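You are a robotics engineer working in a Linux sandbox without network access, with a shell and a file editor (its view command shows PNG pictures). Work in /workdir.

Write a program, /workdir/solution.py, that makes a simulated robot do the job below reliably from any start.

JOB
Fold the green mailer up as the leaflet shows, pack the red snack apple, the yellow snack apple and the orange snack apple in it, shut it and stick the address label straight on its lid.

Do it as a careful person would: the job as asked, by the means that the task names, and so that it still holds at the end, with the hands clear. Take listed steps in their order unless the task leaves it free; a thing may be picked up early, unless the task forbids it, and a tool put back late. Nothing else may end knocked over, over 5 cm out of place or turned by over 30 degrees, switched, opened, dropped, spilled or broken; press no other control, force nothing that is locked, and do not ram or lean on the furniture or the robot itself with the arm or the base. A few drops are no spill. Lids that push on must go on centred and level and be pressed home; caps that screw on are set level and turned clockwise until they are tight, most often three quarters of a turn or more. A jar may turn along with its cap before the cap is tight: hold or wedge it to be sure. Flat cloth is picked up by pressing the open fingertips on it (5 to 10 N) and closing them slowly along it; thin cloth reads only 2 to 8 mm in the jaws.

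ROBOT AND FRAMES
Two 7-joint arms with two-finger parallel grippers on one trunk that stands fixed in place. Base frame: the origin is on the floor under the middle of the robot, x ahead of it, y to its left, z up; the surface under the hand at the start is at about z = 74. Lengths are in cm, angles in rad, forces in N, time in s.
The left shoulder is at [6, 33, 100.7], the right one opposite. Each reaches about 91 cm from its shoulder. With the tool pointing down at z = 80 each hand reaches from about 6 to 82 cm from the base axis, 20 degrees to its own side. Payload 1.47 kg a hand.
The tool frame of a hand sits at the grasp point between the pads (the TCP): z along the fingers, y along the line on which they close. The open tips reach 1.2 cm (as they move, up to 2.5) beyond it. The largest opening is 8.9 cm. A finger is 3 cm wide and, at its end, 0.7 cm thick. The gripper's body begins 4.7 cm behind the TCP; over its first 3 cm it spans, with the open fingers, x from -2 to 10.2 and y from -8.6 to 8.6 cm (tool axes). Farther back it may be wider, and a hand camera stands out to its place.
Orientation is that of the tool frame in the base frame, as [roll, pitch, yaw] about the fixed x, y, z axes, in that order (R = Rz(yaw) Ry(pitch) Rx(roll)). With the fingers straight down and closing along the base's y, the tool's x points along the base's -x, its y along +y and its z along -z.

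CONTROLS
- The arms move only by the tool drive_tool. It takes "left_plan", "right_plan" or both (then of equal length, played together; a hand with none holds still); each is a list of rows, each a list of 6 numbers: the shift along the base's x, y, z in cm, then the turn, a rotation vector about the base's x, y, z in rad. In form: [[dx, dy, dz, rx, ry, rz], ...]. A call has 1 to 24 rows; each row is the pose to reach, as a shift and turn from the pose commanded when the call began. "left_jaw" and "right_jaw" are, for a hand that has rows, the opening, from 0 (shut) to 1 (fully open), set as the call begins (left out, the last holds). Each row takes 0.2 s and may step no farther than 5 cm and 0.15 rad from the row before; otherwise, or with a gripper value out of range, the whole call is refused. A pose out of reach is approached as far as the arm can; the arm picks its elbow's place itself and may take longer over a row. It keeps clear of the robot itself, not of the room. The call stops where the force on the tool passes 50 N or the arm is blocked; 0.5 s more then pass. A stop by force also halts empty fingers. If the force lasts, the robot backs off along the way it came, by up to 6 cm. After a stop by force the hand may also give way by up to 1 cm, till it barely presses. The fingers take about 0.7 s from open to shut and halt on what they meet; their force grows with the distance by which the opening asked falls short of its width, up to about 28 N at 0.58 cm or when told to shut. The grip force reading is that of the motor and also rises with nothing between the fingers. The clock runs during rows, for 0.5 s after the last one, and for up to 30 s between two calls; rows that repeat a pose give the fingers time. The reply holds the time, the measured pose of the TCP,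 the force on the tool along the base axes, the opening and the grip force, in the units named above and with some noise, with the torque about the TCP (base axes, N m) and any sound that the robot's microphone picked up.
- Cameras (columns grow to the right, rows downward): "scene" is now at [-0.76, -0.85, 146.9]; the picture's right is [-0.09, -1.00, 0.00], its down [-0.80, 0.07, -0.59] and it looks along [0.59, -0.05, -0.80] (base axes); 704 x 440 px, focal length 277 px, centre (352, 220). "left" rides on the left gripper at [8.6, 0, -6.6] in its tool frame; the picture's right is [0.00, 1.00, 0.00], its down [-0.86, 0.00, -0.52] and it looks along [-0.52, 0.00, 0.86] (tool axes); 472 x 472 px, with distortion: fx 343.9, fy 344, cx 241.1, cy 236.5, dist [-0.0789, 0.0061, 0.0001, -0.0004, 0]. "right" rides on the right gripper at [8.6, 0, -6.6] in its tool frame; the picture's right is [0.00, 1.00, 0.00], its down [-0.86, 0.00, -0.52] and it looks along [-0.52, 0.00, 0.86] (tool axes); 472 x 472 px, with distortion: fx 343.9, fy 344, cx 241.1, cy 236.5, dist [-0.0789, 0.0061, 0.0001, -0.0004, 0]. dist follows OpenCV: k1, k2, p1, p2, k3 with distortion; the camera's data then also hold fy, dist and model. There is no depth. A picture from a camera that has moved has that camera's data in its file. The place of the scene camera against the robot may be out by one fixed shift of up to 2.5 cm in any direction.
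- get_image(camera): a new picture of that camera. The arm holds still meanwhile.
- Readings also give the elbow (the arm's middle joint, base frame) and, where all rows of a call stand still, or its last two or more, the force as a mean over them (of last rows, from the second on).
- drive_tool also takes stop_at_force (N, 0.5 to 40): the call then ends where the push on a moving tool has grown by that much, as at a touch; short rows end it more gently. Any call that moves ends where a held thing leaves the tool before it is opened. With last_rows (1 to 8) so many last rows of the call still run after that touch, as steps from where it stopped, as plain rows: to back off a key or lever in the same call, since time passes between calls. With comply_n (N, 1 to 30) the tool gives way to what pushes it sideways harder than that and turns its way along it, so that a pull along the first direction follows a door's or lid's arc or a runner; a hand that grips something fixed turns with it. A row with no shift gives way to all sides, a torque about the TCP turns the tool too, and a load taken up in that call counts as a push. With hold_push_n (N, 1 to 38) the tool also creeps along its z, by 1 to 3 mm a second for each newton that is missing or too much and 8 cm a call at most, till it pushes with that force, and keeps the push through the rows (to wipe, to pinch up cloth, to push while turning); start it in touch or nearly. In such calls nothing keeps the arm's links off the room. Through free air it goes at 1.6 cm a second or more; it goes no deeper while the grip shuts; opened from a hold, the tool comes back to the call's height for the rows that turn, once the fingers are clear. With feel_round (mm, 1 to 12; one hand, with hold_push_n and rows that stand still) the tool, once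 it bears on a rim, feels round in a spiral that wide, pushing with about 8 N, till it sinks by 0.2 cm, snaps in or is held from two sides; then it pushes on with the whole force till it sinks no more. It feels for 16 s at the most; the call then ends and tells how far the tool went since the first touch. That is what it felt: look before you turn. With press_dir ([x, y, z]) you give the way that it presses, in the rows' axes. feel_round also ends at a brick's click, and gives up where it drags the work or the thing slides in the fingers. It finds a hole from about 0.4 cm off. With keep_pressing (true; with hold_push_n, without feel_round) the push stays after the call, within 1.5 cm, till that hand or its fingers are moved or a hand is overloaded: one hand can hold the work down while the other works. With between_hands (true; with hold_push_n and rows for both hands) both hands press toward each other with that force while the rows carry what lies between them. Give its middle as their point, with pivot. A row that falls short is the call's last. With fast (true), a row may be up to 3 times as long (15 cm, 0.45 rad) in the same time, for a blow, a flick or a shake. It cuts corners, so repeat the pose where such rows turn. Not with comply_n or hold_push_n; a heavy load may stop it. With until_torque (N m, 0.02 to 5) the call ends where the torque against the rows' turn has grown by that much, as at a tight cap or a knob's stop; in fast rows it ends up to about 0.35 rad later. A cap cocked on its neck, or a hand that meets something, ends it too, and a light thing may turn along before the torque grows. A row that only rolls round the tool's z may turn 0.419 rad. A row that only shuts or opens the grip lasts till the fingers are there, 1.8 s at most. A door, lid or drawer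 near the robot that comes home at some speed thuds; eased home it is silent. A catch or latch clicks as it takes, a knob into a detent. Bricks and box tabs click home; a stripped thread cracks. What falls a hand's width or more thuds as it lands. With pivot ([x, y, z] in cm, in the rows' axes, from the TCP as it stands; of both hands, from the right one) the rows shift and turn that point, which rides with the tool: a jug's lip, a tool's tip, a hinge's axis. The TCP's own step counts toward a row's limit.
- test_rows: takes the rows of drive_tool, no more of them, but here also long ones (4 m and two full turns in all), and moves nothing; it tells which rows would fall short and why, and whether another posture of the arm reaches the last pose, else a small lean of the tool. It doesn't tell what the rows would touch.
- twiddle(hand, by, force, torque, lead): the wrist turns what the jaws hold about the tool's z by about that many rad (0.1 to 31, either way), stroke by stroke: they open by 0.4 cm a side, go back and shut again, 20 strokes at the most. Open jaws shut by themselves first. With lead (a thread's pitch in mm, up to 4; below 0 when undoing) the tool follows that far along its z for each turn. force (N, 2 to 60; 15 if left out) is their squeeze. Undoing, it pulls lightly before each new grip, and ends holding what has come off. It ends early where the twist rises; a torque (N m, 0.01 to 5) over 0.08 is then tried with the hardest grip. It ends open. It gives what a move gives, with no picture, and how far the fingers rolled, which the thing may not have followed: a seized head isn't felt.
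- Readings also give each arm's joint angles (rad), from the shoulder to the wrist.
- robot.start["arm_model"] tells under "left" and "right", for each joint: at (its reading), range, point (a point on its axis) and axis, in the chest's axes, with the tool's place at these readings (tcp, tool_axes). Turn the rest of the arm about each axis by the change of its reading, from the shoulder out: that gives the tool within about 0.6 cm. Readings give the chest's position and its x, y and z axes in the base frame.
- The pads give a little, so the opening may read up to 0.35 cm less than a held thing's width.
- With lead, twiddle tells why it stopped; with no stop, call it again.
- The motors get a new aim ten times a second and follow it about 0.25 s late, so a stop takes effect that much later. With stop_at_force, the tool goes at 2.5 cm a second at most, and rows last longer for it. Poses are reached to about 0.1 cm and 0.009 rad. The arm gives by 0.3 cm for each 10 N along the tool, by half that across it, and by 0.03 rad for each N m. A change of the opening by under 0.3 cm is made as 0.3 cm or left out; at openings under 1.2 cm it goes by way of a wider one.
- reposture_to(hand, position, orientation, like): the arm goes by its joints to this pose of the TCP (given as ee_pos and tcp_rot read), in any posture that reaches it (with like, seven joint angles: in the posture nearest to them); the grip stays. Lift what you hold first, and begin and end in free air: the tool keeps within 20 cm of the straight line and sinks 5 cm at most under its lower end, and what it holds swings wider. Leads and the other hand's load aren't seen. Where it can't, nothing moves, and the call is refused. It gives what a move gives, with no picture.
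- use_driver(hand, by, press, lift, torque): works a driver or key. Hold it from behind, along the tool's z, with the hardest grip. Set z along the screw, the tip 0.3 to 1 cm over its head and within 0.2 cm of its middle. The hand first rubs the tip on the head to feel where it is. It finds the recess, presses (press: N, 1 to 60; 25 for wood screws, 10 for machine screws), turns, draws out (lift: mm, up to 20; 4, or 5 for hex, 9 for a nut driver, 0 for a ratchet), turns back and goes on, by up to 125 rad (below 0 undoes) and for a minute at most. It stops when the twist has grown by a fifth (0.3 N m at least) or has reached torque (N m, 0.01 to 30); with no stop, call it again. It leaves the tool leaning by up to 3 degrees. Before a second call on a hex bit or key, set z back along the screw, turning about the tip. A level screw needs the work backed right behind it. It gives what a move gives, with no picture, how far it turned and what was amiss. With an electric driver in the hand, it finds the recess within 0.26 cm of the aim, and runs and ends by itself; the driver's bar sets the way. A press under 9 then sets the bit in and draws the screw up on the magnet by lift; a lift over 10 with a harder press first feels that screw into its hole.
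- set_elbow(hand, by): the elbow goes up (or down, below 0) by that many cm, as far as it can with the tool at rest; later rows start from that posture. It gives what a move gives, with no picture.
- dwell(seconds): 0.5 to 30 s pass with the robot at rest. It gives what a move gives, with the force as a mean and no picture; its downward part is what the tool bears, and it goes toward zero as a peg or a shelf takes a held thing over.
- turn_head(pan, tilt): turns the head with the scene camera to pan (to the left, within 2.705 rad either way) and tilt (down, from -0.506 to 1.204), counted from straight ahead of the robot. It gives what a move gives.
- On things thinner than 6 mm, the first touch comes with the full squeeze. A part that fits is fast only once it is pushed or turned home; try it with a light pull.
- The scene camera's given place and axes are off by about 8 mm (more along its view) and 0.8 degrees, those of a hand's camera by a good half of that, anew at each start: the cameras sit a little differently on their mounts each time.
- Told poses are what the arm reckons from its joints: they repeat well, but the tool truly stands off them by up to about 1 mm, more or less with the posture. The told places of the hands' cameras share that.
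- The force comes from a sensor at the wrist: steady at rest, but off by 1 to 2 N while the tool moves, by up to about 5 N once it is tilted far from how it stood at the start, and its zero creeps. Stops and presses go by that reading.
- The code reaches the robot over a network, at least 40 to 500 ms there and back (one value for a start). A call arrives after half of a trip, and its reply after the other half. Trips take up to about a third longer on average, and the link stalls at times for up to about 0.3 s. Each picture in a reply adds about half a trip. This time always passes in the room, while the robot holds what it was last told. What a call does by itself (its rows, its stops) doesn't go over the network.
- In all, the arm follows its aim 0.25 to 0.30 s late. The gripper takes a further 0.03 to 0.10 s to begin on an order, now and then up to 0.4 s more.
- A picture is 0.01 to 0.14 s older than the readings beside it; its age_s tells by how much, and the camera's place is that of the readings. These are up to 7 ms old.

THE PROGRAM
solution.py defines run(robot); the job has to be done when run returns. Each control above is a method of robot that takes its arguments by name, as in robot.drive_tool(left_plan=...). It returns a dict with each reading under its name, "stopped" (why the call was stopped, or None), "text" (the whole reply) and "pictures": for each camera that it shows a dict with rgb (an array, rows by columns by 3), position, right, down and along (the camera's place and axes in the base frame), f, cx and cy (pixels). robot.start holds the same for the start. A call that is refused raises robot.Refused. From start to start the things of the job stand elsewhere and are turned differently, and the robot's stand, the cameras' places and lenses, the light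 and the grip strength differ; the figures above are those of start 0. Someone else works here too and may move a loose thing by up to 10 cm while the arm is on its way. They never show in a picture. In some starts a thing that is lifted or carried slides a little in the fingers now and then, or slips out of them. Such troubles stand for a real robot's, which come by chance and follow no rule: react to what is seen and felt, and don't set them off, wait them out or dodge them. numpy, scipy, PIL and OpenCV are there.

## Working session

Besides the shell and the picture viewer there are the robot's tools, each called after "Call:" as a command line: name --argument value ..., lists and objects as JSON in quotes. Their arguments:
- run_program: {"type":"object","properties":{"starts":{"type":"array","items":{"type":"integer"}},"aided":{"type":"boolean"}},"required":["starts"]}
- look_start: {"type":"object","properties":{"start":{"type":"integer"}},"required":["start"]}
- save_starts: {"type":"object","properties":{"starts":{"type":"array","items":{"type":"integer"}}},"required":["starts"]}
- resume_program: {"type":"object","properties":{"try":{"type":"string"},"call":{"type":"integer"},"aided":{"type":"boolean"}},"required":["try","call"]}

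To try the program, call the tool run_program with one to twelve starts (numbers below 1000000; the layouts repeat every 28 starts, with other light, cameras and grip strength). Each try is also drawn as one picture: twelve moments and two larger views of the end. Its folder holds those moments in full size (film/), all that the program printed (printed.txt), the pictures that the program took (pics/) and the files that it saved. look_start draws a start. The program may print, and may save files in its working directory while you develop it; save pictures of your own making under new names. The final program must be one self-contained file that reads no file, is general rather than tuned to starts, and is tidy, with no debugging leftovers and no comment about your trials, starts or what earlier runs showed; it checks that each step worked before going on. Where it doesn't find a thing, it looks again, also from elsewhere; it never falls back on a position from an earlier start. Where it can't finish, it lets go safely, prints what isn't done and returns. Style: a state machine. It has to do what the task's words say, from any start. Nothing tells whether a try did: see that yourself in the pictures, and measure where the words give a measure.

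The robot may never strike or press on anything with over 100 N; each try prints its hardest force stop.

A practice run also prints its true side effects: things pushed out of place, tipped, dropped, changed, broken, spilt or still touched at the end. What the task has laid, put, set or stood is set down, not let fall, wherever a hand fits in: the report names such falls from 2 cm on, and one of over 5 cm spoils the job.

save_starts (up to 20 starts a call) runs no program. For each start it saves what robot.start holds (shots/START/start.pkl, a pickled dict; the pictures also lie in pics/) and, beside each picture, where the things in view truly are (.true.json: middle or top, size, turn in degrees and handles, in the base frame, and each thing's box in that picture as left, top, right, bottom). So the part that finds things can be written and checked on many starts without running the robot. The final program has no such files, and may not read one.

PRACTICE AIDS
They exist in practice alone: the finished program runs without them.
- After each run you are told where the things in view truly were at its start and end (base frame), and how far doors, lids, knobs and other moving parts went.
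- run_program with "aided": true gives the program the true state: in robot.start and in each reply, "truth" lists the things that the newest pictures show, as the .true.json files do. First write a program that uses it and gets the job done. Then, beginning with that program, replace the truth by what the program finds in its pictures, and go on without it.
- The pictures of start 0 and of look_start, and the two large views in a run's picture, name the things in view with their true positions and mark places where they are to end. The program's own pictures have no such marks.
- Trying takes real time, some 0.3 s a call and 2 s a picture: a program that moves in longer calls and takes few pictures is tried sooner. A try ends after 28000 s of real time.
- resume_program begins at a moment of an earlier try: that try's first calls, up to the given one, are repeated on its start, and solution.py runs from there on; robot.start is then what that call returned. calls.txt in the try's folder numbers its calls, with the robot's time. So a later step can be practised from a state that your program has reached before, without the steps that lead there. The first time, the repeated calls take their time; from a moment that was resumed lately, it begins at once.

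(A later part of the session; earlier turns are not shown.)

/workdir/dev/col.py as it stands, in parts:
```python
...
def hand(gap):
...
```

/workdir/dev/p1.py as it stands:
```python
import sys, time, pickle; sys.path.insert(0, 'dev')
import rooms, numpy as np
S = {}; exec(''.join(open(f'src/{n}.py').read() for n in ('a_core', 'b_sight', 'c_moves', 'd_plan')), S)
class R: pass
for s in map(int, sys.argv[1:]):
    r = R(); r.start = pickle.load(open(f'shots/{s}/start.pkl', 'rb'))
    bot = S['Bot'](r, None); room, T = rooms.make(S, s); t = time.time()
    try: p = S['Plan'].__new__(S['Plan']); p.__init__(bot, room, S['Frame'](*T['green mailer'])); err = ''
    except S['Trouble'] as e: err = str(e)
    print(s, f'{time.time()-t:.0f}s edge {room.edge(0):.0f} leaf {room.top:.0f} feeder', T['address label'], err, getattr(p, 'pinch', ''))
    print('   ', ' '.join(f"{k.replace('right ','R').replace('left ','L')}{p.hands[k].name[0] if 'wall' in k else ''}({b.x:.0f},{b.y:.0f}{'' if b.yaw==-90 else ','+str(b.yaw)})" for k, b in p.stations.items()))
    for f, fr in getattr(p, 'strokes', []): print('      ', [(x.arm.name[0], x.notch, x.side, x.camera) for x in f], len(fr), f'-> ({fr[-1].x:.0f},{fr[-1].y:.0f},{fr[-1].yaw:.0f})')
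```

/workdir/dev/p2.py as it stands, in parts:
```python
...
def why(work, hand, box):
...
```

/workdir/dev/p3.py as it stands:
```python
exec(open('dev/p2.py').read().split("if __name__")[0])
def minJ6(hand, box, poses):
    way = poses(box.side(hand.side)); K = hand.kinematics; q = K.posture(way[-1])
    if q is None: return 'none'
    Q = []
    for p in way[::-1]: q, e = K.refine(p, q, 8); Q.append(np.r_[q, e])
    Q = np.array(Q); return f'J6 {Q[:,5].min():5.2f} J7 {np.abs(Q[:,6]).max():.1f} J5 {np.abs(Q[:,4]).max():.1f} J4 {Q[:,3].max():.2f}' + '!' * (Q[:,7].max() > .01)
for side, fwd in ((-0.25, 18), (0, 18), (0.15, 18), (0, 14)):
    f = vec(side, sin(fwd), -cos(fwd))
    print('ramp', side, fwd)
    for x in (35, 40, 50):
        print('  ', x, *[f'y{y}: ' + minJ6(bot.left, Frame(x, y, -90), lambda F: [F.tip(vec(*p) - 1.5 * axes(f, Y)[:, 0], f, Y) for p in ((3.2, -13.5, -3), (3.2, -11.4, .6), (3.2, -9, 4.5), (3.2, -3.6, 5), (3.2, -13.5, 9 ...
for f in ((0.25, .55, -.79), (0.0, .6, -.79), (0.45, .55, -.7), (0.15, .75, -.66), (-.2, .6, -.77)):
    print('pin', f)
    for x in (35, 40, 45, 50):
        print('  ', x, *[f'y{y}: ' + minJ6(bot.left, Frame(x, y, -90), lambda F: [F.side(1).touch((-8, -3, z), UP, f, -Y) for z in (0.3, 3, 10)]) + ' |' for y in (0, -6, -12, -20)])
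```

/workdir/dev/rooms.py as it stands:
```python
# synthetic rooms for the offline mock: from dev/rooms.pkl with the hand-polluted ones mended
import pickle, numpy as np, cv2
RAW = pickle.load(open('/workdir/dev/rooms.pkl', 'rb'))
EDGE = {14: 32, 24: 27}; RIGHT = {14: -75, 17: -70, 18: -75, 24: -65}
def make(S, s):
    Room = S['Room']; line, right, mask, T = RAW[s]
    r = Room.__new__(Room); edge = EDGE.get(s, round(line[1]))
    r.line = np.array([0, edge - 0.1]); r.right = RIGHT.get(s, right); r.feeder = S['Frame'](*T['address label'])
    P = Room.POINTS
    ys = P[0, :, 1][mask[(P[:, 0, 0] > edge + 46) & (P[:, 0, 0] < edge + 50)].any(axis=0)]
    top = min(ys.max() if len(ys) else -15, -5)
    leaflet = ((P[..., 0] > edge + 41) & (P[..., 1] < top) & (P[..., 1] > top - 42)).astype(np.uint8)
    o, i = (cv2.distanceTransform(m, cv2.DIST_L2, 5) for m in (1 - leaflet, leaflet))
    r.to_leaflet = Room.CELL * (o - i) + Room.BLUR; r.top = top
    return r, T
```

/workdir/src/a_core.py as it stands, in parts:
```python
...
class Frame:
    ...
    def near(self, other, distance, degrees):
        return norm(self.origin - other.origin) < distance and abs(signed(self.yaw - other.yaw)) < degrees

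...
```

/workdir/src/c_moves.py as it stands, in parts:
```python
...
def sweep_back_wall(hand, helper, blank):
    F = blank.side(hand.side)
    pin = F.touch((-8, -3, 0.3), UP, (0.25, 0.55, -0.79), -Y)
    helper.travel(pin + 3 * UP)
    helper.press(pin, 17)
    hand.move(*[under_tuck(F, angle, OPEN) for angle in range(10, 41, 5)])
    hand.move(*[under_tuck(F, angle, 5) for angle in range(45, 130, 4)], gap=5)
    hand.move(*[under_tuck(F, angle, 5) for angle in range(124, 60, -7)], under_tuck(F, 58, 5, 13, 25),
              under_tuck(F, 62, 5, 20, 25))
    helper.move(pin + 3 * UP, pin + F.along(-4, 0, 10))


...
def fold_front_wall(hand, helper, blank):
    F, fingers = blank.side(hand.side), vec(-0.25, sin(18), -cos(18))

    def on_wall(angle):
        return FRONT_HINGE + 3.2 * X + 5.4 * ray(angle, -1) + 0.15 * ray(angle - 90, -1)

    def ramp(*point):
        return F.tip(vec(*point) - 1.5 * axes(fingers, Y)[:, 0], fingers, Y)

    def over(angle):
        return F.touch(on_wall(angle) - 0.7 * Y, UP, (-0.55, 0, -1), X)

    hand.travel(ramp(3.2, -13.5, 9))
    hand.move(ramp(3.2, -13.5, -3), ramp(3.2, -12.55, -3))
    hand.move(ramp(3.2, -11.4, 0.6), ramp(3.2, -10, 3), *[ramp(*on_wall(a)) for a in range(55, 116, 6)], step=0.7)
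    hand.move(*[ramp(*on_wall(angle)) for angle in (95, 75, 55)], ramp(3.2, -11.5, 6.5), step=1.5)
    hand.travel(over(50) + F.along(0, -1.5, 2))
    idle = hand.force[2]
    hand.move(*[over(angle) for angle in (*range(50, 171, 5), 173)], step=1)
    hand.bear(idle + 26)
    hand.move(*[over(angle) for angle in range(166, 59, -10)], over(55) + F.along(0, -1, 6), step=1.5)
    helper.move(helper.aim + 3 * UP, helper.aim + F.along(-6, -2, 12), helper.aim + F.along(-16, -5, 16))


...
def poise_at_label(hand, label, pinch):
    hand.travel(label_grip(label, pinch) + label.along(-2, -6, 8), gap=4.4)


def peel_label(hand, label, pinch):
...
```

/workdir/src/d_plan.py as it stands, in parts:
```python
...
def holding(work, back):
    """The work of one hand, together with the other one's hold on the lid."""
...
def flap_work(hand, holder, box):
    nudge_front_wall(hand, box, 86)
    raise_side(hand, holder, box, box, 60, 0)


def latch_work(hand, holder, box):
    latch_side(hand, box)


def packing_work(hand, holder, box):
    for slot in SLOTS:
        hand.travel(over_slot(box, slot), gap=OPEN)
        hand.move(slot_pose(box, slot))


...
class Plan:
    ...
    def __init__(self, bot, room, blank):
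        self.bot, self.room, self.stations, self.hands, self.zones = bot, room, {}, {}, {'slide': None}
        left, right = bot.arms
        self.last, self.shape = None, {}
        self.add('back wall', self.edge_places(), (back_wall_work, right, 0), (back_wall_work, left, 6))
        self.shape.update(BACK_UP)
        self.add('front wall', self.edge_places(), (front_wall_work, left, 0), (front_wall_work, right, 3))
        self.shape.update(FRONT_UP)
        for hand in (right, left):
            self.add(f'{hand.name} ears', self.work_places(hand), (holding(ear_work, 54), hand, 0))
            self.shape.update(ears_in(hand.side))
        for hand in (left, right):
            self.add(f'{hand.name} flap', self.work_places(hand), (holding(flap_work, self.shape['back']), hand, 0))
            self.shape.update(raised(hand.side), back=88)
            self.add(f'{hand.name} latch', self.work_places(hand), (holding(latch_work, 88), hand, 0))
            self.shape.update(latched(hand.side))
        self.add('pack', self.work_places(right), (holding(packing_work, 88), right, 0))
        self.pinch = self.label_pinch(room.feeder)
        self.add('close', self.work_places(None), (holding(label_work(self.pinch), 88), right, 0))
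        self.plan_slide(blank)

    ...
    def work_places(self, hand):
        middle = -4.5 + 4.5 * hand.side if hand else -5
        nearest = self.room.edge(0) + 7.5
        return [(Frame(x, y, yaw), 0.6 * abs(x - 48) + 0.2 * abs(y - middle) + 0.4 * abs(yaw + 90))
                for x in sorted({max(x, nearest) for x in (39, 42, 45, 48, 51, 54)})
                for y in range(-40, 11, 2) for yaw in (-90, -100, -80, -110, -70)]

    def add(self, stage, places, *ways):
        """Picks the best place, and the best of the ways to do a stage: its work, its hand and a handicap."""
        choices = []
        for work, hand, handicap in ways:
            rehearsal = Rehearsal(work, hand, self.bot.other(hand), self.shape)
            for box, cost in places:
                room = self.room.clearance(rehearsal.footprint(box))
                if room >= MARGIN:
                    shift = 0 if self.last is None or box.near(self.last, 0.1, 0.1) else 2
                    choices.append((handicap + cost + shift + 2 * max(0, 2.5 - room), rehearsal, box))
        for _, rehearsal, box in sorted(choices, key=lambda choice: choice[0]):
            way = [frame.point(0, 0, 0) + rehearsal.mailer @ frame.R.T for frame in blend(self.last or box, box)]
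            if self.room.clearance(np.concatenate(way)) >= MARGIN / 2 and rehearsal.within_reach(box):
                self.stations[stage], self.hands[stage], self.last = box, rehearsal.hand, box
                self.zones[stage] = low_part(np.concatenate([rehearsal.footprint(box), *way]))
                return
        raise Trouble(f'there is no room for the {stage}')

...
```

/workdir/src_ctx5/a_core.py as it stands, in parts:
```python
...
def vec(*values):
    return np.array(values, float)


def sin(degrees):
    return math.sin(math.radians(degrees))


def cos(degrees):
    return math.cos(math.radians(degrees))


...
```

```bash
cd /workdir && sed -i "s/'!' \* (Q\[:,7\].max() > .01)/'!' * int(Q[:,7].max() > .01)/" dev/p3.py && python3 dev/p3.py
```

```text
ramp -0.25 18
   35 y0: J6  0.03 J7 3.2 J5 2.1 J4 3.00 | y-6: J6  0.10 J7 3.0 J5 1.8 J4 2.79 | y-12: J6  0.17 J7 2.7 J5 1.5 J4 2.59 | y-20: J6  0.21 J7 2.4 J5 1.1 J4 2.31 |
   40 y0: J6 -0.00 J7 3.2 J5 2.3 J4 2.95 | y-6: J6  0.07 J7 2.9 J5 1.9 J4 2.75 | y-12: J6  0.12 J7 2.6 J5 1.6 J4 2.55 | y-20: J6  0.15 J7 2.3 J5 1.0 J4 2.28 |
   50 y0: J6 -0.34 J7 1.1 J5 0.3 J4 2.77 | y-6: J6 -0.24 J7 1.5 J5 0.6 J4 2.60 | y-12: J6 -0.11 J7 1.8 J5 0.7 J4 2.42 | y-20: J6  0.07 J7 1.7 J5 0.6 J4 2.16 |
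ramp 0 18
   35 y0: J6  0.32 J7 2.3 J5 1.1 J4 2.79 | y-6: J6  0.37 J7 2.1 J5 0.9 J4 2.59 | y-12: J6  0.43 J7 2.0 J5 0.8 J4 2.38 | y-20: J6  0.54 J7 1.9 J5 0.6 J4 2.08 |
   40 y0: J6  0.29 J7 2.2 J5 1.2 J4 2.74 | y-6: J6  0.34 J7 2.0 J5 1.0 J4 2.55 | y-12: J6  0.41 J7 1.9 J5 0.8 J4 2.34 | y-20: J6  0.52 J7 1.8 J5 0.6 J4 2.04 |
   50 y0: J6  0.23 J7 1.9 J5 1.1 J4 2.59 | y-6: J6  0.29 J7 1.8 J5 0.9 J4 2.41 | y-12: J6  0.37 J7 1.7 J5 0.7 J4 2.22 | y-20: J6  0.51 J7 1.6 J5 0.6 J4 1.92 |
ramp 0.15 18
   35 y0: J6  0.49 J7 2.0 J5 0.8 J4 2.66 | y-6: J6  0.56 J7 1.9 J5 0.7 J4 2.46 | y-12: J6  0.64 J7 1.9 J5 0.6 J4 2.24 | y-20: J6  0.77 J7 1.8 J5 0.5 J4 1.92 |
   40 y0: J6  0.46 J7 1.9 J5 0.9 J4 2.61 | y-6: J6  0.54 J7 1.8 J5 0.7 J4 2.41 | y-12: J6  0.62 J7 1.8 J5 0.6 J4 2.20 | y-20: J6  0.75 J7 1.7 J5 0.5 J4 1.89 |
   50 y0: J6  0.43 J7 1.7 J5 0.9 J4 2.47 | y-6: J6  0.51 J7 1.6 J5 0.7 J4 2.28 | y-12: J6  0.60 J7 1.6 J5 0.6 J4 2.07 | y-20: J6  0.75 J7 1.5 J5 0.5 J4 1.75 |
ramp 0 14
   35 y0: J6  0.27 J7 2.1 J5 1.0 J4 2.78 | y-6: J6  0.33 J7 2.0 J5 0.8 J4 2.58 | y-12: J6  0.40 J7 1.9 J5 0.6 J4 2.38 | y-20: J6  0.52 J7 1.8 J5 0.5 J4 2.08 |
   40 y0: J6  0.24 J7 1.9 J5 1.0 J4 2.73 | y-6: J6  0.30 J7 1.8 J5 0.8 J4 2.53 | y-12: J6  0.38 J7 1.8 J5 0.6 J4 2.33 | y-20: J6  0.51 J7 1.7 J5 0.5 J4 2.04 |
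   50 y0: J6  0.21 J7 1.6 J5 0.8 J4 2.56 | y-6: J6  0.29 J7 1.5 J5 0.7 J4 2.38 | y-12: J6  0.38 J7 1.5 J5 0.5 J4 2.19 | y-20: J6  0.52 J7 1.5 J5 0.4 J4 1.90 |
pin (0.25, 0.55, -0.79)
   35 y0: J6  0.13 J7 0.9 J5 2.4 J4 2.90 | y-6: J6  0.24 J7 0.8 J5 2.2 J4 2.75 | y-12: J6  0.33 J7 0.8 J5 1.9 J4 2.58 | y-20: J6  0.38 J7 0.8 J5 1.7 J4 2.34 |
   40 y0: J6  0.06 J7 0.8 J5 2.6 J4 2.74 | y-6: J6  0.17 J7 0.8 J5 2.3 J4 2.63 | y-12: J6  0.26 J7 0.9 J5 2.0 J4 2.49 | y-20: J6  0.32 J7 0.9 J5 1.7 J4 2.27 |
   45 y0: J6  0.01 J7 0.8 J5 2.7 J4 2.58 | y-6: J6  0.11 J7 0.9 J5 2.3 J4 2.50 | y-12: J6  0.19 J7 1.0 J5 2.0 J4 2.38 | y-20: J6  0.26 J7 1.0 J5 1.7 J4 2.18 |
   50 y0: none | y-6: J6  0.06 J7 1.0 J5 2.3 J4 2.38 | y-12: J6  0.15 J7 1.1 J5 2.0 J4 2.27 | y-20: J6  0.20 J7 1.2 J5 1.6 J4 2.08 |
pin (0.0, 0.6, -0.79)
   35 y0: J6  0.50 J7 1.2 J5 1.7 J4 2.83 | y-6: J6  0.55 J7 1.2 J5 1.5 J4 2.65 | y-12: J6  0.59 J7 1.1 J5 1.4 J4 2.46 | y-20: J6  0.65 J7 1.2 J5 1.2 J4 2.19 |
   40 y0: J6  0.44 J7 1.3 J5 1.8 J4 2.73 | y-6: J6  0.50 J7 1.2 J5 1.6 J4 2.57 | y-12: J6  0.54 J7 1.2 J5 1.4 J4 2.39 | y-20: J6  0.61 J7 1.2 J5 1.2 J4 2.13 |
   45 y0: J6  0.39 J7 1.3 J5 1.8 J4 2.61 | y-6: J6  0.45 J7 1.3 J5 1.6 J4 2.47 | y-12: J6  0.50 J7 1.3 J5 1.4 J4 2.30 | y-20: J6  0.57 J7 1.3 J5 1.2 J4 2.05 |
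   50 y0: J6  0.34 J7 1.3 J5 1.9 J4 2.49 | y-6: J6  0.40 J7 1.3 J5 1.6 J4 2.35 | y-12: J6  0.45 J7 1.4 J5 1.4 J4 2.20 | y-20: J6  0.53 J7 1.4 J5 1.2 J4 1.95 |
pin (0.45, 0.55, -0.7)
   35 y0: J6  0.08 J7 0.8 J5 3.0 J4 2.83 | y-6: J6  0.14 J7 0.7 J5 2.8 J4 2.69 | y-12: J6  0.19 J7 0.6 J5 2.6 J4 2.57 | y-20: J6  0.25 J7 0.4 J5 2.4 J4 2.37 |
   40 y0: J6  0.09 J7 1.0 J5 3.0 J4 2.70! | y-6: J6  0.10 J7 0.8 J5 3.0 J4 2.56 | y-12: J6  0.13 J7 0.6 J5 2.8 J4 2.43 | y-20: J6  0.18 J7 0.4 J5 2.5 J4 2.26 |
   45 y0: J6  0.10 J7 1.2 J5 2.9 J4 2.56 | y-6: none | y-12: J6  0.06 J7 0.7 J5 2.9 J4 2.29 | y-20: J6  0.11 J7 0.4 J5 2.5 J4 2.14 |
   50 y0: J6  0.11 J7 1.4 J5 2.8 J4 2.42 | y-6: J6  0.04 J7 1.1 J5 3.0 J4 2.28 | y-12: J6  0.01 J7 0.7 J5 3.0 J4 2.14 | y-20: J6  0.04 J7 0.4 J5 2.6 J4 2.00 |
pin (0.15, 0.75, -0.66)
   35 y0: J6  0.55 J7 0.6 J5 2.1 J4 2.92 | y-6: J6  0.64 J7 0.6 J5 1.9 J4 2.74 | y-12: J6  0.69 J7 0.6 J5 1.8 J4 2.56 | y-20: J6  0.73 J7 0.6 J5 1.6 J4 2.30 |
   40 y0: J6  0.46 J7 0.5 J5 2.2 J4 2.80 | y-6: J6  0.55 J7 0.5 J5 2.1 J4 2.65 | y-12: J6  0.61 J7 0.6 J5 1.9 J4 2.48 | y-20: J6  0.67 J7 0.7 J5 1.7 J4 2.24 |
   45 y0: J6  0.39 J7 0.5 J5 2.4 J4 2.66 | y-6: J6  0.47 J7 0.5 J5 2.2 J4 2.54 | y-12: J6  0.53 J7 0.6 J5 2.0 J4 2.39 | y-20: J6  0.60 J7 0.7 J5 1.8 J4 2.16 |
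   50 y0: J6  0.34 J7 0.4 J5 2.4 J4 2.51 | y-6: J6  0.41 J7 0.5 J5 2.2 J4 2.41 | y-12: J6  0.47 J7 0.6 J5 2.0 J4 2.28 | y-20: J6  0.54 J7 0.8 J5 1.8 J4 2.06 |
pin (-0.2, 0.6, -0.77)
   35 y0: J6  0.70 J7 1.4 J5 1.3 J4 2.70 | y-6: J6  0.75 J7 1.4 J5 1.2 J4 2.50 | y-12: J6  0.81 J7 1.4 J5 1.1 J4 2.30 | y-20: J6  0.90 J7 1.4 J5 0.9 J4 2.01 |
   40 y0: J6  0.65 J7 1.4 J5 1.4 J4 2.62 | y-6: J6  0.71 J7 1.4 J5 1.2 J4 2.44 | y-12: J6  0.77 J7 1.4 J5 1.1 J4 2.24 | y-20: J6  0.86 J7 1.5 J5 1.0 J4 1.95 |
   45 y0: J6  0.61 J7 1.5 J5 1.5 J4 2.52 | y-6: J6  0.67 J7 1.5 J5 1.3 J4 2.35 | y-12: J6  0.73 J7 1.5 J5 1.2 J4 2.16 | y-20: J6  0.83 J7 1.5 J5 1.0 J4 1.88 |
   50 y0: J6  0.57 J7 1.6 J5 1.5 J4 2.41 | y-6: J6  0.63 J7 1.6 J5 1.3 J4 2.25 | y-12: J6  0.70 J7 1.6 J5 1.2 J4 2.07 | y-20: J6  0.81 J7 1.6 J5 1.0 J4 1.78 |
```

```bash
cd /workdir && python3 - <<'E'
p='src/c_moves.py'; s=open(p).read()
s=s.replace("(0.25, 0.55, -0.79), -Y)","(0, 0.6, -0.79), -Y)")
s=s.replace("vec(-0.25, sin(18), -cos(18))","vec(0, sin(18), -cos(18))")
open(p,'w').write(s)
p='src/d_plan.py'; s=open(p).read()
s=s.replace('''def packing_work(''','''def side_work(hand, holder, box):
    flap_work(hand, holder, box)
    latch_work(hand, holder, box)


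def packing_work(''')
s=s.replace('''            self.add(f'{hand.name} flap', self.work_places(hand), (holding(flap_work, self.shape['back']), hand, 0))
''','''            self.add(f'{hand.name} flap', self.work_places(hand), (holding(side_work, self.shape['back']), hand, 0),
                     (holding(flap_work, self.shape['back']), hand, 12))
''')
s=s.replace("box.near(self.last, 0.1, 0.1) else 2","box.near(self.last, 0.1, 0.1) else 3")
open(p,'w').write(s)
E
(python3 dev/p1.py 0 1 2 3 4 5 6 7 8 9 10 11 12 13 > /tmp/a.txt &  python3 dev/p1.py 14 15 16 17 18 19 20 21 22 23 24 25 26 27 > /tmp/b.txt; wait); cat /tmp/a.txt /tmp/b.txt | sed 's/Pinch(heading=55, camera=-1)//; s/ wall//g'
```

```text
0 5s edge 32 leaf -12 feeder (57.5, 27.6, -112.0)  
    backr(40,2) frontl(40,2) Rears(48,-6) Lears(48,-14) Lflap(48,-14) Llatch(48,-14) Rflap(48,0) Rlatch(48,0) pack(48,0) close(48,-6)
       [('r', 'wing', 1, 1), ('l', 'wing', -1, -1)] 12 -> (40,2,-90)
1 5s edge 37 leaf -21 feeder (62.0, 31.3, -116.0)  
    backr(45,0) frontl(45,0) Rears(48,0) Lears(48,-10) Lflap(48,-10) Llatch(48,-10) Rflap(48,0) Rlatch(48,0) pack(48,0) close(48,-6)
       [('r', 'wing', 1, 1), ('l', 'wing', -1, -1)] 12 -> (45,0,-90)
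2 5s edge 27 leaf -10 feeder (55.3, 37.2, -70.0)  
    backr(35,-2) frontl(35,-2) Rears(48,0) Lears(45,-10) Lflap(45,-10) Llatch(45,-10) Rflap(48,0) Rlatch(48,0) pack(48,0) close(48,-6)
       [('r', 'wing', 1, 1), ('l', 'wing', -1, -1)] 10 -> (35,-2,-90)
3 6s edge 37 leaf -24 feeder (47.7, 31.8, -108.0)  
    backr(45,-4) frontl(45,-4) Rears(48,-4) Lears(48,-10) Lflap(48,-18) Llatch(48,-18) Rflap(48,0) Rlatch(48,0) pack(48,0) close(48,-6)
       [('l', 'tuck', 1, -1), ('r', 'flap', -1, -1)] 13 -> (53,-11,-6)
       [('l', 'tuck', -1, -1), ('r', 'flap', 1, 1)] 22 -> (45,-4,-90)
4 5s edge 37 leaf -18 feeder (54.7, 29.1, -95.0)  
    backr(45,-2) frontl(45,-2) Rears(48,-4) Lears(48,-12) Lflap(48,-12) Llatch(48,-12) Rflap(48,0) Rlatch(48,0) pack(48,0) close(48,-6)
       [('r', 'wing', 1, 1), ('l', 'wing', -1, -1)] 9 -> (45,-2,-90)
5 5s edge 32 leaf -14 feeder (64.3, 38.0, -124.0)  
    backr(40,0) frontl(40,0) Rears(48,0) Lears(48,0) Lflap(48,0) Llatch(48,0) Rflap(48,0) Rlatch(48,0) pack(48,0) close(48,-6)
       [('r', 'wing', 1, 1), ('l', 'wing', -1, -1)] 7 -> (40,0,-90)
6 5s edge 27 leaf -19 feeder (59.4, 23.1, -61.0)  
    backr(35,0) frontl(35,0) Rears(48,0) Lears(45,-14) Lflap(45,-14) Llatch(45,-14) Rflap(48,0) Rlatch(48,0) pack(48,0) close(48,-6)
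       [('l', 'tuck', -1, -1), ('r', 'flap', 1, 1)] 9 -> (49,-3,-86)
       [('r', 'wing', 1, 1), ('l', 'wing', -1, -1)] 12 -> (35,0,-90)
7 5s edge 32 leaf -17 feeder (60.8, 35.2, -94.0)  
    backr(40,0) frontl(40,0) Rears(48,0) Lears(48,-10) Lflap(48,-10) Llatch(48,-10) Rflap(48,0) Rlatch(48,0) pack(48,0) close(48,-6)
       [('r', 'wing', 1, 1), ('l', 'wing', -1, -1)] 7 -> (40,0,-90)
8 8s edge 37 leaf -5 feeder (67.6, 39.3, -124.0)  Pinch(heading=45, camera=-1)
    backr(45,0) frontl(45,0) Rears(48,0) Lears(48,0) Lflap(48,0) Llatch(48,0) Rflap(48,0) Rlatch(48,0) pack(48,0) close(51,-2)
       [('r', 'wing', 1, 1), ('l', 'wing', -1, -1)] 8 -> (45,0,-90)
9 3s edge 42 leaf -6 feeder (60.2, 43.2, -122.0)  
    backr(50,0) frontl(50,0) Rears(49,0) Lears(49,0) Lflap(49,0) Llatch(49,0) Rflap(49,0) Rlatch(49,0) pack(49,0) close(49,0)
       [('r', 'wing', 1, 1), ('l', 'wing', -1, -1)] 7 -> (50,0,-90)
10 6s edge 37 leaf -9 feeder (48.1, 32.6, -81.0)  
    backr(45,0) frontl(45,0) Rears(48,-2) Lears(48,-10) Lflap(48,-18) Llatch(48,-18) Rflap(48,0) Rlatch(48,0) pack(48,0) close(48,-6)
       [('l', 'tuck', 1, -1), ('r', 'flap', -1, -1)] 24 -> (54,-7,-2)
       [('l', 'tuck', -1, -1), ('r', 'flap', 1, -1)] 25 -> (45,0,-90)
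11 4s edge 37 leaf -18 feeder (57.2, 27.8, -81.0)  
    backr(45,0) frontl(45,0) Rears(48,0) Lears(48,-14) Lflap(48,-14) Llatch(48,-14) Rflap(48,0) Rlatch(48,0) pack(48,0) close(48,-6)
       [('r', 'wing', 1, 1), ('l', 'wing', -1, -1)] 7 -> (45,0,-90)
12 5s edge 32 leaf -26 feeder (65.0, 24.4, -65.0)  
    backr(40,0) frontl(40,0) Rears(48,0) Lears(48,-10) Lflap(48,-10) Llatch(48,-10) Rflap(48,0) Rlatch(48,0) pack(48,0) close(48,-6)
       [('r', 'wing', 1, 1), ('l', 'wing', -1, -1)] 14 -> (40,0,-90)
13 5s edge 37 leaf -9 feeder (56.7, 40.0, -63.0)  
    backr(45,0) frontl(45,0) Rears(48,0) Lears(48,0) Lflap(48,0) Llatch(48,0) Rflap(48,0) Rlatch(48,0) pack(48,0) close(48,-6)
       [('r', 'wing', 1, 1), ('l', 'wing', -1, -1)] 7 -> (45,0,-90)
14 4s edge 32 leaf -74 feeder (48.4, 23.8, -77.0) the label is out of reach 
    backr(40,-6) frontl(40,-6) Rears(48,-10) Lears(48,-16) Lflap(42,-18) Llatch(48,-10) Rflap(48,0) Rlatch(48,0) pack(48,0)
15 3s edge 42 leaf -14 feeder (59.8, 41.7, -102.0)  
    backr(50,0) frontl(50,0) Rears(49,0) Lears(49,0) Lflap(49,0) Llatch(49,0) Rflap(49,0) Rlatch(49,0) pack(49,0) close(49,0)
       [('r', 'wing', 1, 1), ('l', 'wing', -1, -1)] 7 -> (50,0,-90)
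16 4s edge 32 leaf -21 feeder (45.8, 29.1, -68.0) the label is out of reach 
    backr(40,-4) frontl(40,-4) Rears(48,-6) Lears(48,-10) Lflap(45,-22) Llatch(48,-10) Rflap(48,0) Rlatch(48,0) pack(48,0)
17 5s edge 32 leaf -26 feeder (50.2, 28.4, -124.0)  
    backr(40,-4) frontl(40,-4) Rears(48,-8) Lears(48,-14) Lflap(45,-22) Llatch(48,-10) Rflap(48,0) Rlatch(48,0) pack(48,0) close(48,-6)
       [('r', 'wing', 1, 1), ('l', 'wing', -1, -1)] 8 -> (40,-4,-90)
18 11s edge 32 leaf -30 feeder (41.8, 11.5, -102.0) there is no room to turn the blank Pinch(heading=65, camera=-1)
    backr(40,-22) frontl(40,-22) Rears(48,-24) Lears(48,-28,-100) Lflap(54,-24,-110) Llatch(48,-16) Rflap(48,-36) Rlatch(48,-36) pack(48,-10) close(48,-18)
19 4s edge 37 leaf -14 feeder (56.0, 33.3, -73.0)  
    backr(45,0) frontl(45,0) Rears(48,0) Lears(48,-10) Lflap(48,-10) Llatch(48,-10) Rflap(48,0) Rlatch(48,0) pack(48,0) close(48,-6)
       [('r', 'wing', 1, 1), ('l', 'wing', -1, -1)] 10 -> (45,0,-90)
20 5s edge 27 leaf -12 feeder (37.2, 41.2, -70.0)  
    backr(35,0) frontl(35,0) Rears(48,0) Lears(45,-10) Lflap(45,-10) Llatch(45,-10) Rflap(48,0) Rlatch(48,0) pack(48,0) close(48,-6)
       [('r', 'wing', 1, 1), ('l', 'wing', -1, -1)] 10 -> (35,0,-90)
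21 5s edge 32 leaf -13 feeder (47.7, 37.4, -111.0)  
    backr(40,0) frontl(40,0) Rears(48,0) Lears(48,-10) Lflap(48,-16) Llatch(48,-16) Rflap(48,0) Rlatch(48,0) pack(48,0) close(48,-6)
       [('r', 'wing', 1, 1), ('l', 'wing', -1, -1)] 6 -> (40,0,-90)
22 5s edge 27 leaf -17 feeder (39.4, 36.9, -106.0)  
    backr(35,0) frontl(35,0) Rears(48,0) Lears(45,-10) Lflap(45,-18) Llatch(48,-10) Rflap(48,0) Rlatch(48,0) pack(48,0) close(48,-6)
       [('r', 'wing', 1, 1), ('l', 'wing', -1, -1)] 6 -> (35,0,-90)
23 4s edge 37 leaf -5 feeder (61.7, 35.0, -88.0)  
    backr(45,0) frontl(45,0) Rears(48,0) Lears(48,-10) Lflap(48,-10) Llatch(48,-10) Rflap(48,0) Rlatch(48,0) pack(48,0) close(48,-6)
       [('r', 'wing', 1, 1), ('l', 'wing', -1, -1)] 8 -> (45,0,-90)
24 5s edge 27 leaf -69 feeder (44.1, 30.5, -75.0)  Pinch(heading=65, camera=-1)
    backr(35,0) frontl(35,0) Rears(48,-4) Lears(48,-10) Lflap(45,-22) Llatch(48,-10) Rflap(48,0) Rlatch(48,0) pack(48,0) close(48,0)
       [('r', 'wing', 1, 1), ('l', 'wing', -1, -1)] 8 -> (35,0,-90)
25 5s edge 32 leaf -12 feeder (47.9, 37.5, -107.0)  
    backr(40,2) frontl(40,2) Rears(48,0) Lears(48,-10) Lflap(48,-16) Llatch(48,-16) Rflap(48,0) Rlatch(48,0) pack(48,0) close(48,-6)
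       [('r', 'wing', 1, 1), ('l', 'wing', -1, -1)] 10 -> (40,2,-90)
26 4s edge 37 leaf -20 feeder (66.7, 29.9, -107.0)  
    backr(45,0) frontl(45,0) Rears(48,0) Lears(48,0) Lflap(48,0) Llatch(48,0) Rflap(48,0) Rlatch(48,0) pack(48,0) close(48,-6)
       [('r', 'wing', 1, 1), ('l', 'wing', -1, -1)] 9 -> (45,0,-90)
27 5s edge 37 leaf -14 feeder (61.0, 36.3, -95.0)  
    backr(45,0) frontl(45,0) Rears(48,0) Lears(48,-10) Lflap(48,-10) Llatch(48,-10) Rflap(48,0) Rlatch(48,0) pack(48,0) close(48,-6)
       [('r', 'wing', 1, 1), ('l', 'wing', -1, -1)] 9 -> (45,0,-90)
```

```bash
cd /workdir && cat > dev/p4.py <<'E'
exec(open('dev/p2.py').read().split("if __name__")[0])
def lw(pinch, side):
    def work(hand, other, F):
        F = F.side(side); poise_at_label(hand, F, pinch); peel_label(hand, F, pinch)
    return work
for s in (14, 16, 24, 18, 8, 20, 22, 6, 9):
    room, T = rooms.make(globals(), s); print(s, T['address label'])
    for hand, side in ((bot.left, 1), (bot.left, -1), (bot.right, -1)):
        print('   ', hand.name, side, *[f'{h},{c}:' + why(lw(Pinch(h, c), side), hand, room.feeder).split(':', 1)[-1] + ' |' for h in (55, 75) for c in (-1, 1)])
E
python3 dev/p4.py
```

```text
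14 (48.4, 23.8, -77.0)
    left 1 55,-1:none | 55,1:none | 75,-1:ok | 75,1:ok |
    left -1 55,-1:ok | 55,1:ok | 75,-1:ok | 75,1:ok |
    right -1 55,-1:ok | 55,1:ok | 75,-1:ok | 75,1:ok |
16 (45.8, 29.1, -68.0)
    left 1 55,-1:none | 55,1:none | 75,-1:ok | 75,1:ok |
    left -1 55,-1:ok | 55,1:ok | 75,-1:ok | 75,1:ok |
    right -1 55,-1:ok | 55,1:ok | 75,-1:ok | 75,1:ok |
24 (44.1, 30.5, -75.0)
    left 1 55,-1:J4 2.89..3.09 | 55,1:J4 2.89..3.09 | 75,-1:ok | 75,1:ok |
    left -1 55,-1:ok | 55,1:ok | 75,-1:ok | 75,1:ok |
    right -1 55,-1:ok | 55,1:ok | 75,-1:ok | 75,1:ok |
18 (41.8, 11.5, -102.0)
    left 1 55,-1:J4 2.82..3.04 | 55,1:J4 2.82..3.04 | 75,-1:ok | 75,1:ok |
    left -1 55,-1:ok | 55,1:ok | 75,-1:ok | 75,1:ok |
    right -1 55,-1:ok | 55,1:ok | 75,-1:J5 2.93 | 75,1:J5 2.93 |
8 (67.6, 39.3, -124.0)
    left 1 55,-1:e0.02,J4 0.37..0.78 | 55,1:e0.02,J4 0.37..0.78,J7 3.13 | 75,-1:none | 75,1:none |
    left -1 55,-1:ok | 55,1:ok | 75,-1:ok | 75,1:ok |
    right -1 55,-1:e0.17,J4 0.25..0.67,J7 2.97 | 55,1:e0.17,J4 0.25..0.67 | 75,-1:e0.09,J4 0.25..0.85 | 75,1:e0.09,J4 0.25..0.85 |
20 (37.2, 41.2, -70.0)
    left 1 55,-1:ok | 55,1:ok | 75,-1:ok | 75,1:ok |
    left -1 55,-1:ok | 55,1:ok | 75,-1:ok | 75,1:ok |
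    right -1 55,-1:ok | 55,1:ok | 75,-1:ok | 75,1:ok |
22 (39.4, 36.9, -106.0)
    left 1 55,-1:ok | 55,1:ok | 75,-1:ok | 75,1:ok |
    left -1 55,-1:none | 55,1:none | 75,-1:ok | 75,1:ok |
    right -1 55,-1:ok | 55,1:ok | 75,-1:J5 2.96 | 75,1:J5 2.96 |
6 (59.4, 23.1, -61.0)
    left 1 55,-1:ok | 55,1:ok | 75,-1:ok | 75,1:ok |
    left -1 55,-1:ok | 55,1:ok | 75,-1:none | 75,1:none |
    right -1 55,-1:ok | 55,1:J7 2.97 | 75,-1:ok | 75,1:J7 3.06 |
9 (60.2, 43.2, -122.0)
    left 1 55,-1:ok | 55,1:ok | 75,-1:none | 75,1:none |
    left -1 55,-1:ok | 55,1:ok | 75,-1:ok | 75,1:ok |
    right -1 55,-1:e0.15,J4 0.36..0.72 | 55,1:e0.15,J4 0.36..0.72 | 75,-1:e0.04,J4 0.33..0.96 | 75,1:e0.04,J4 0.33..0.96 |
```

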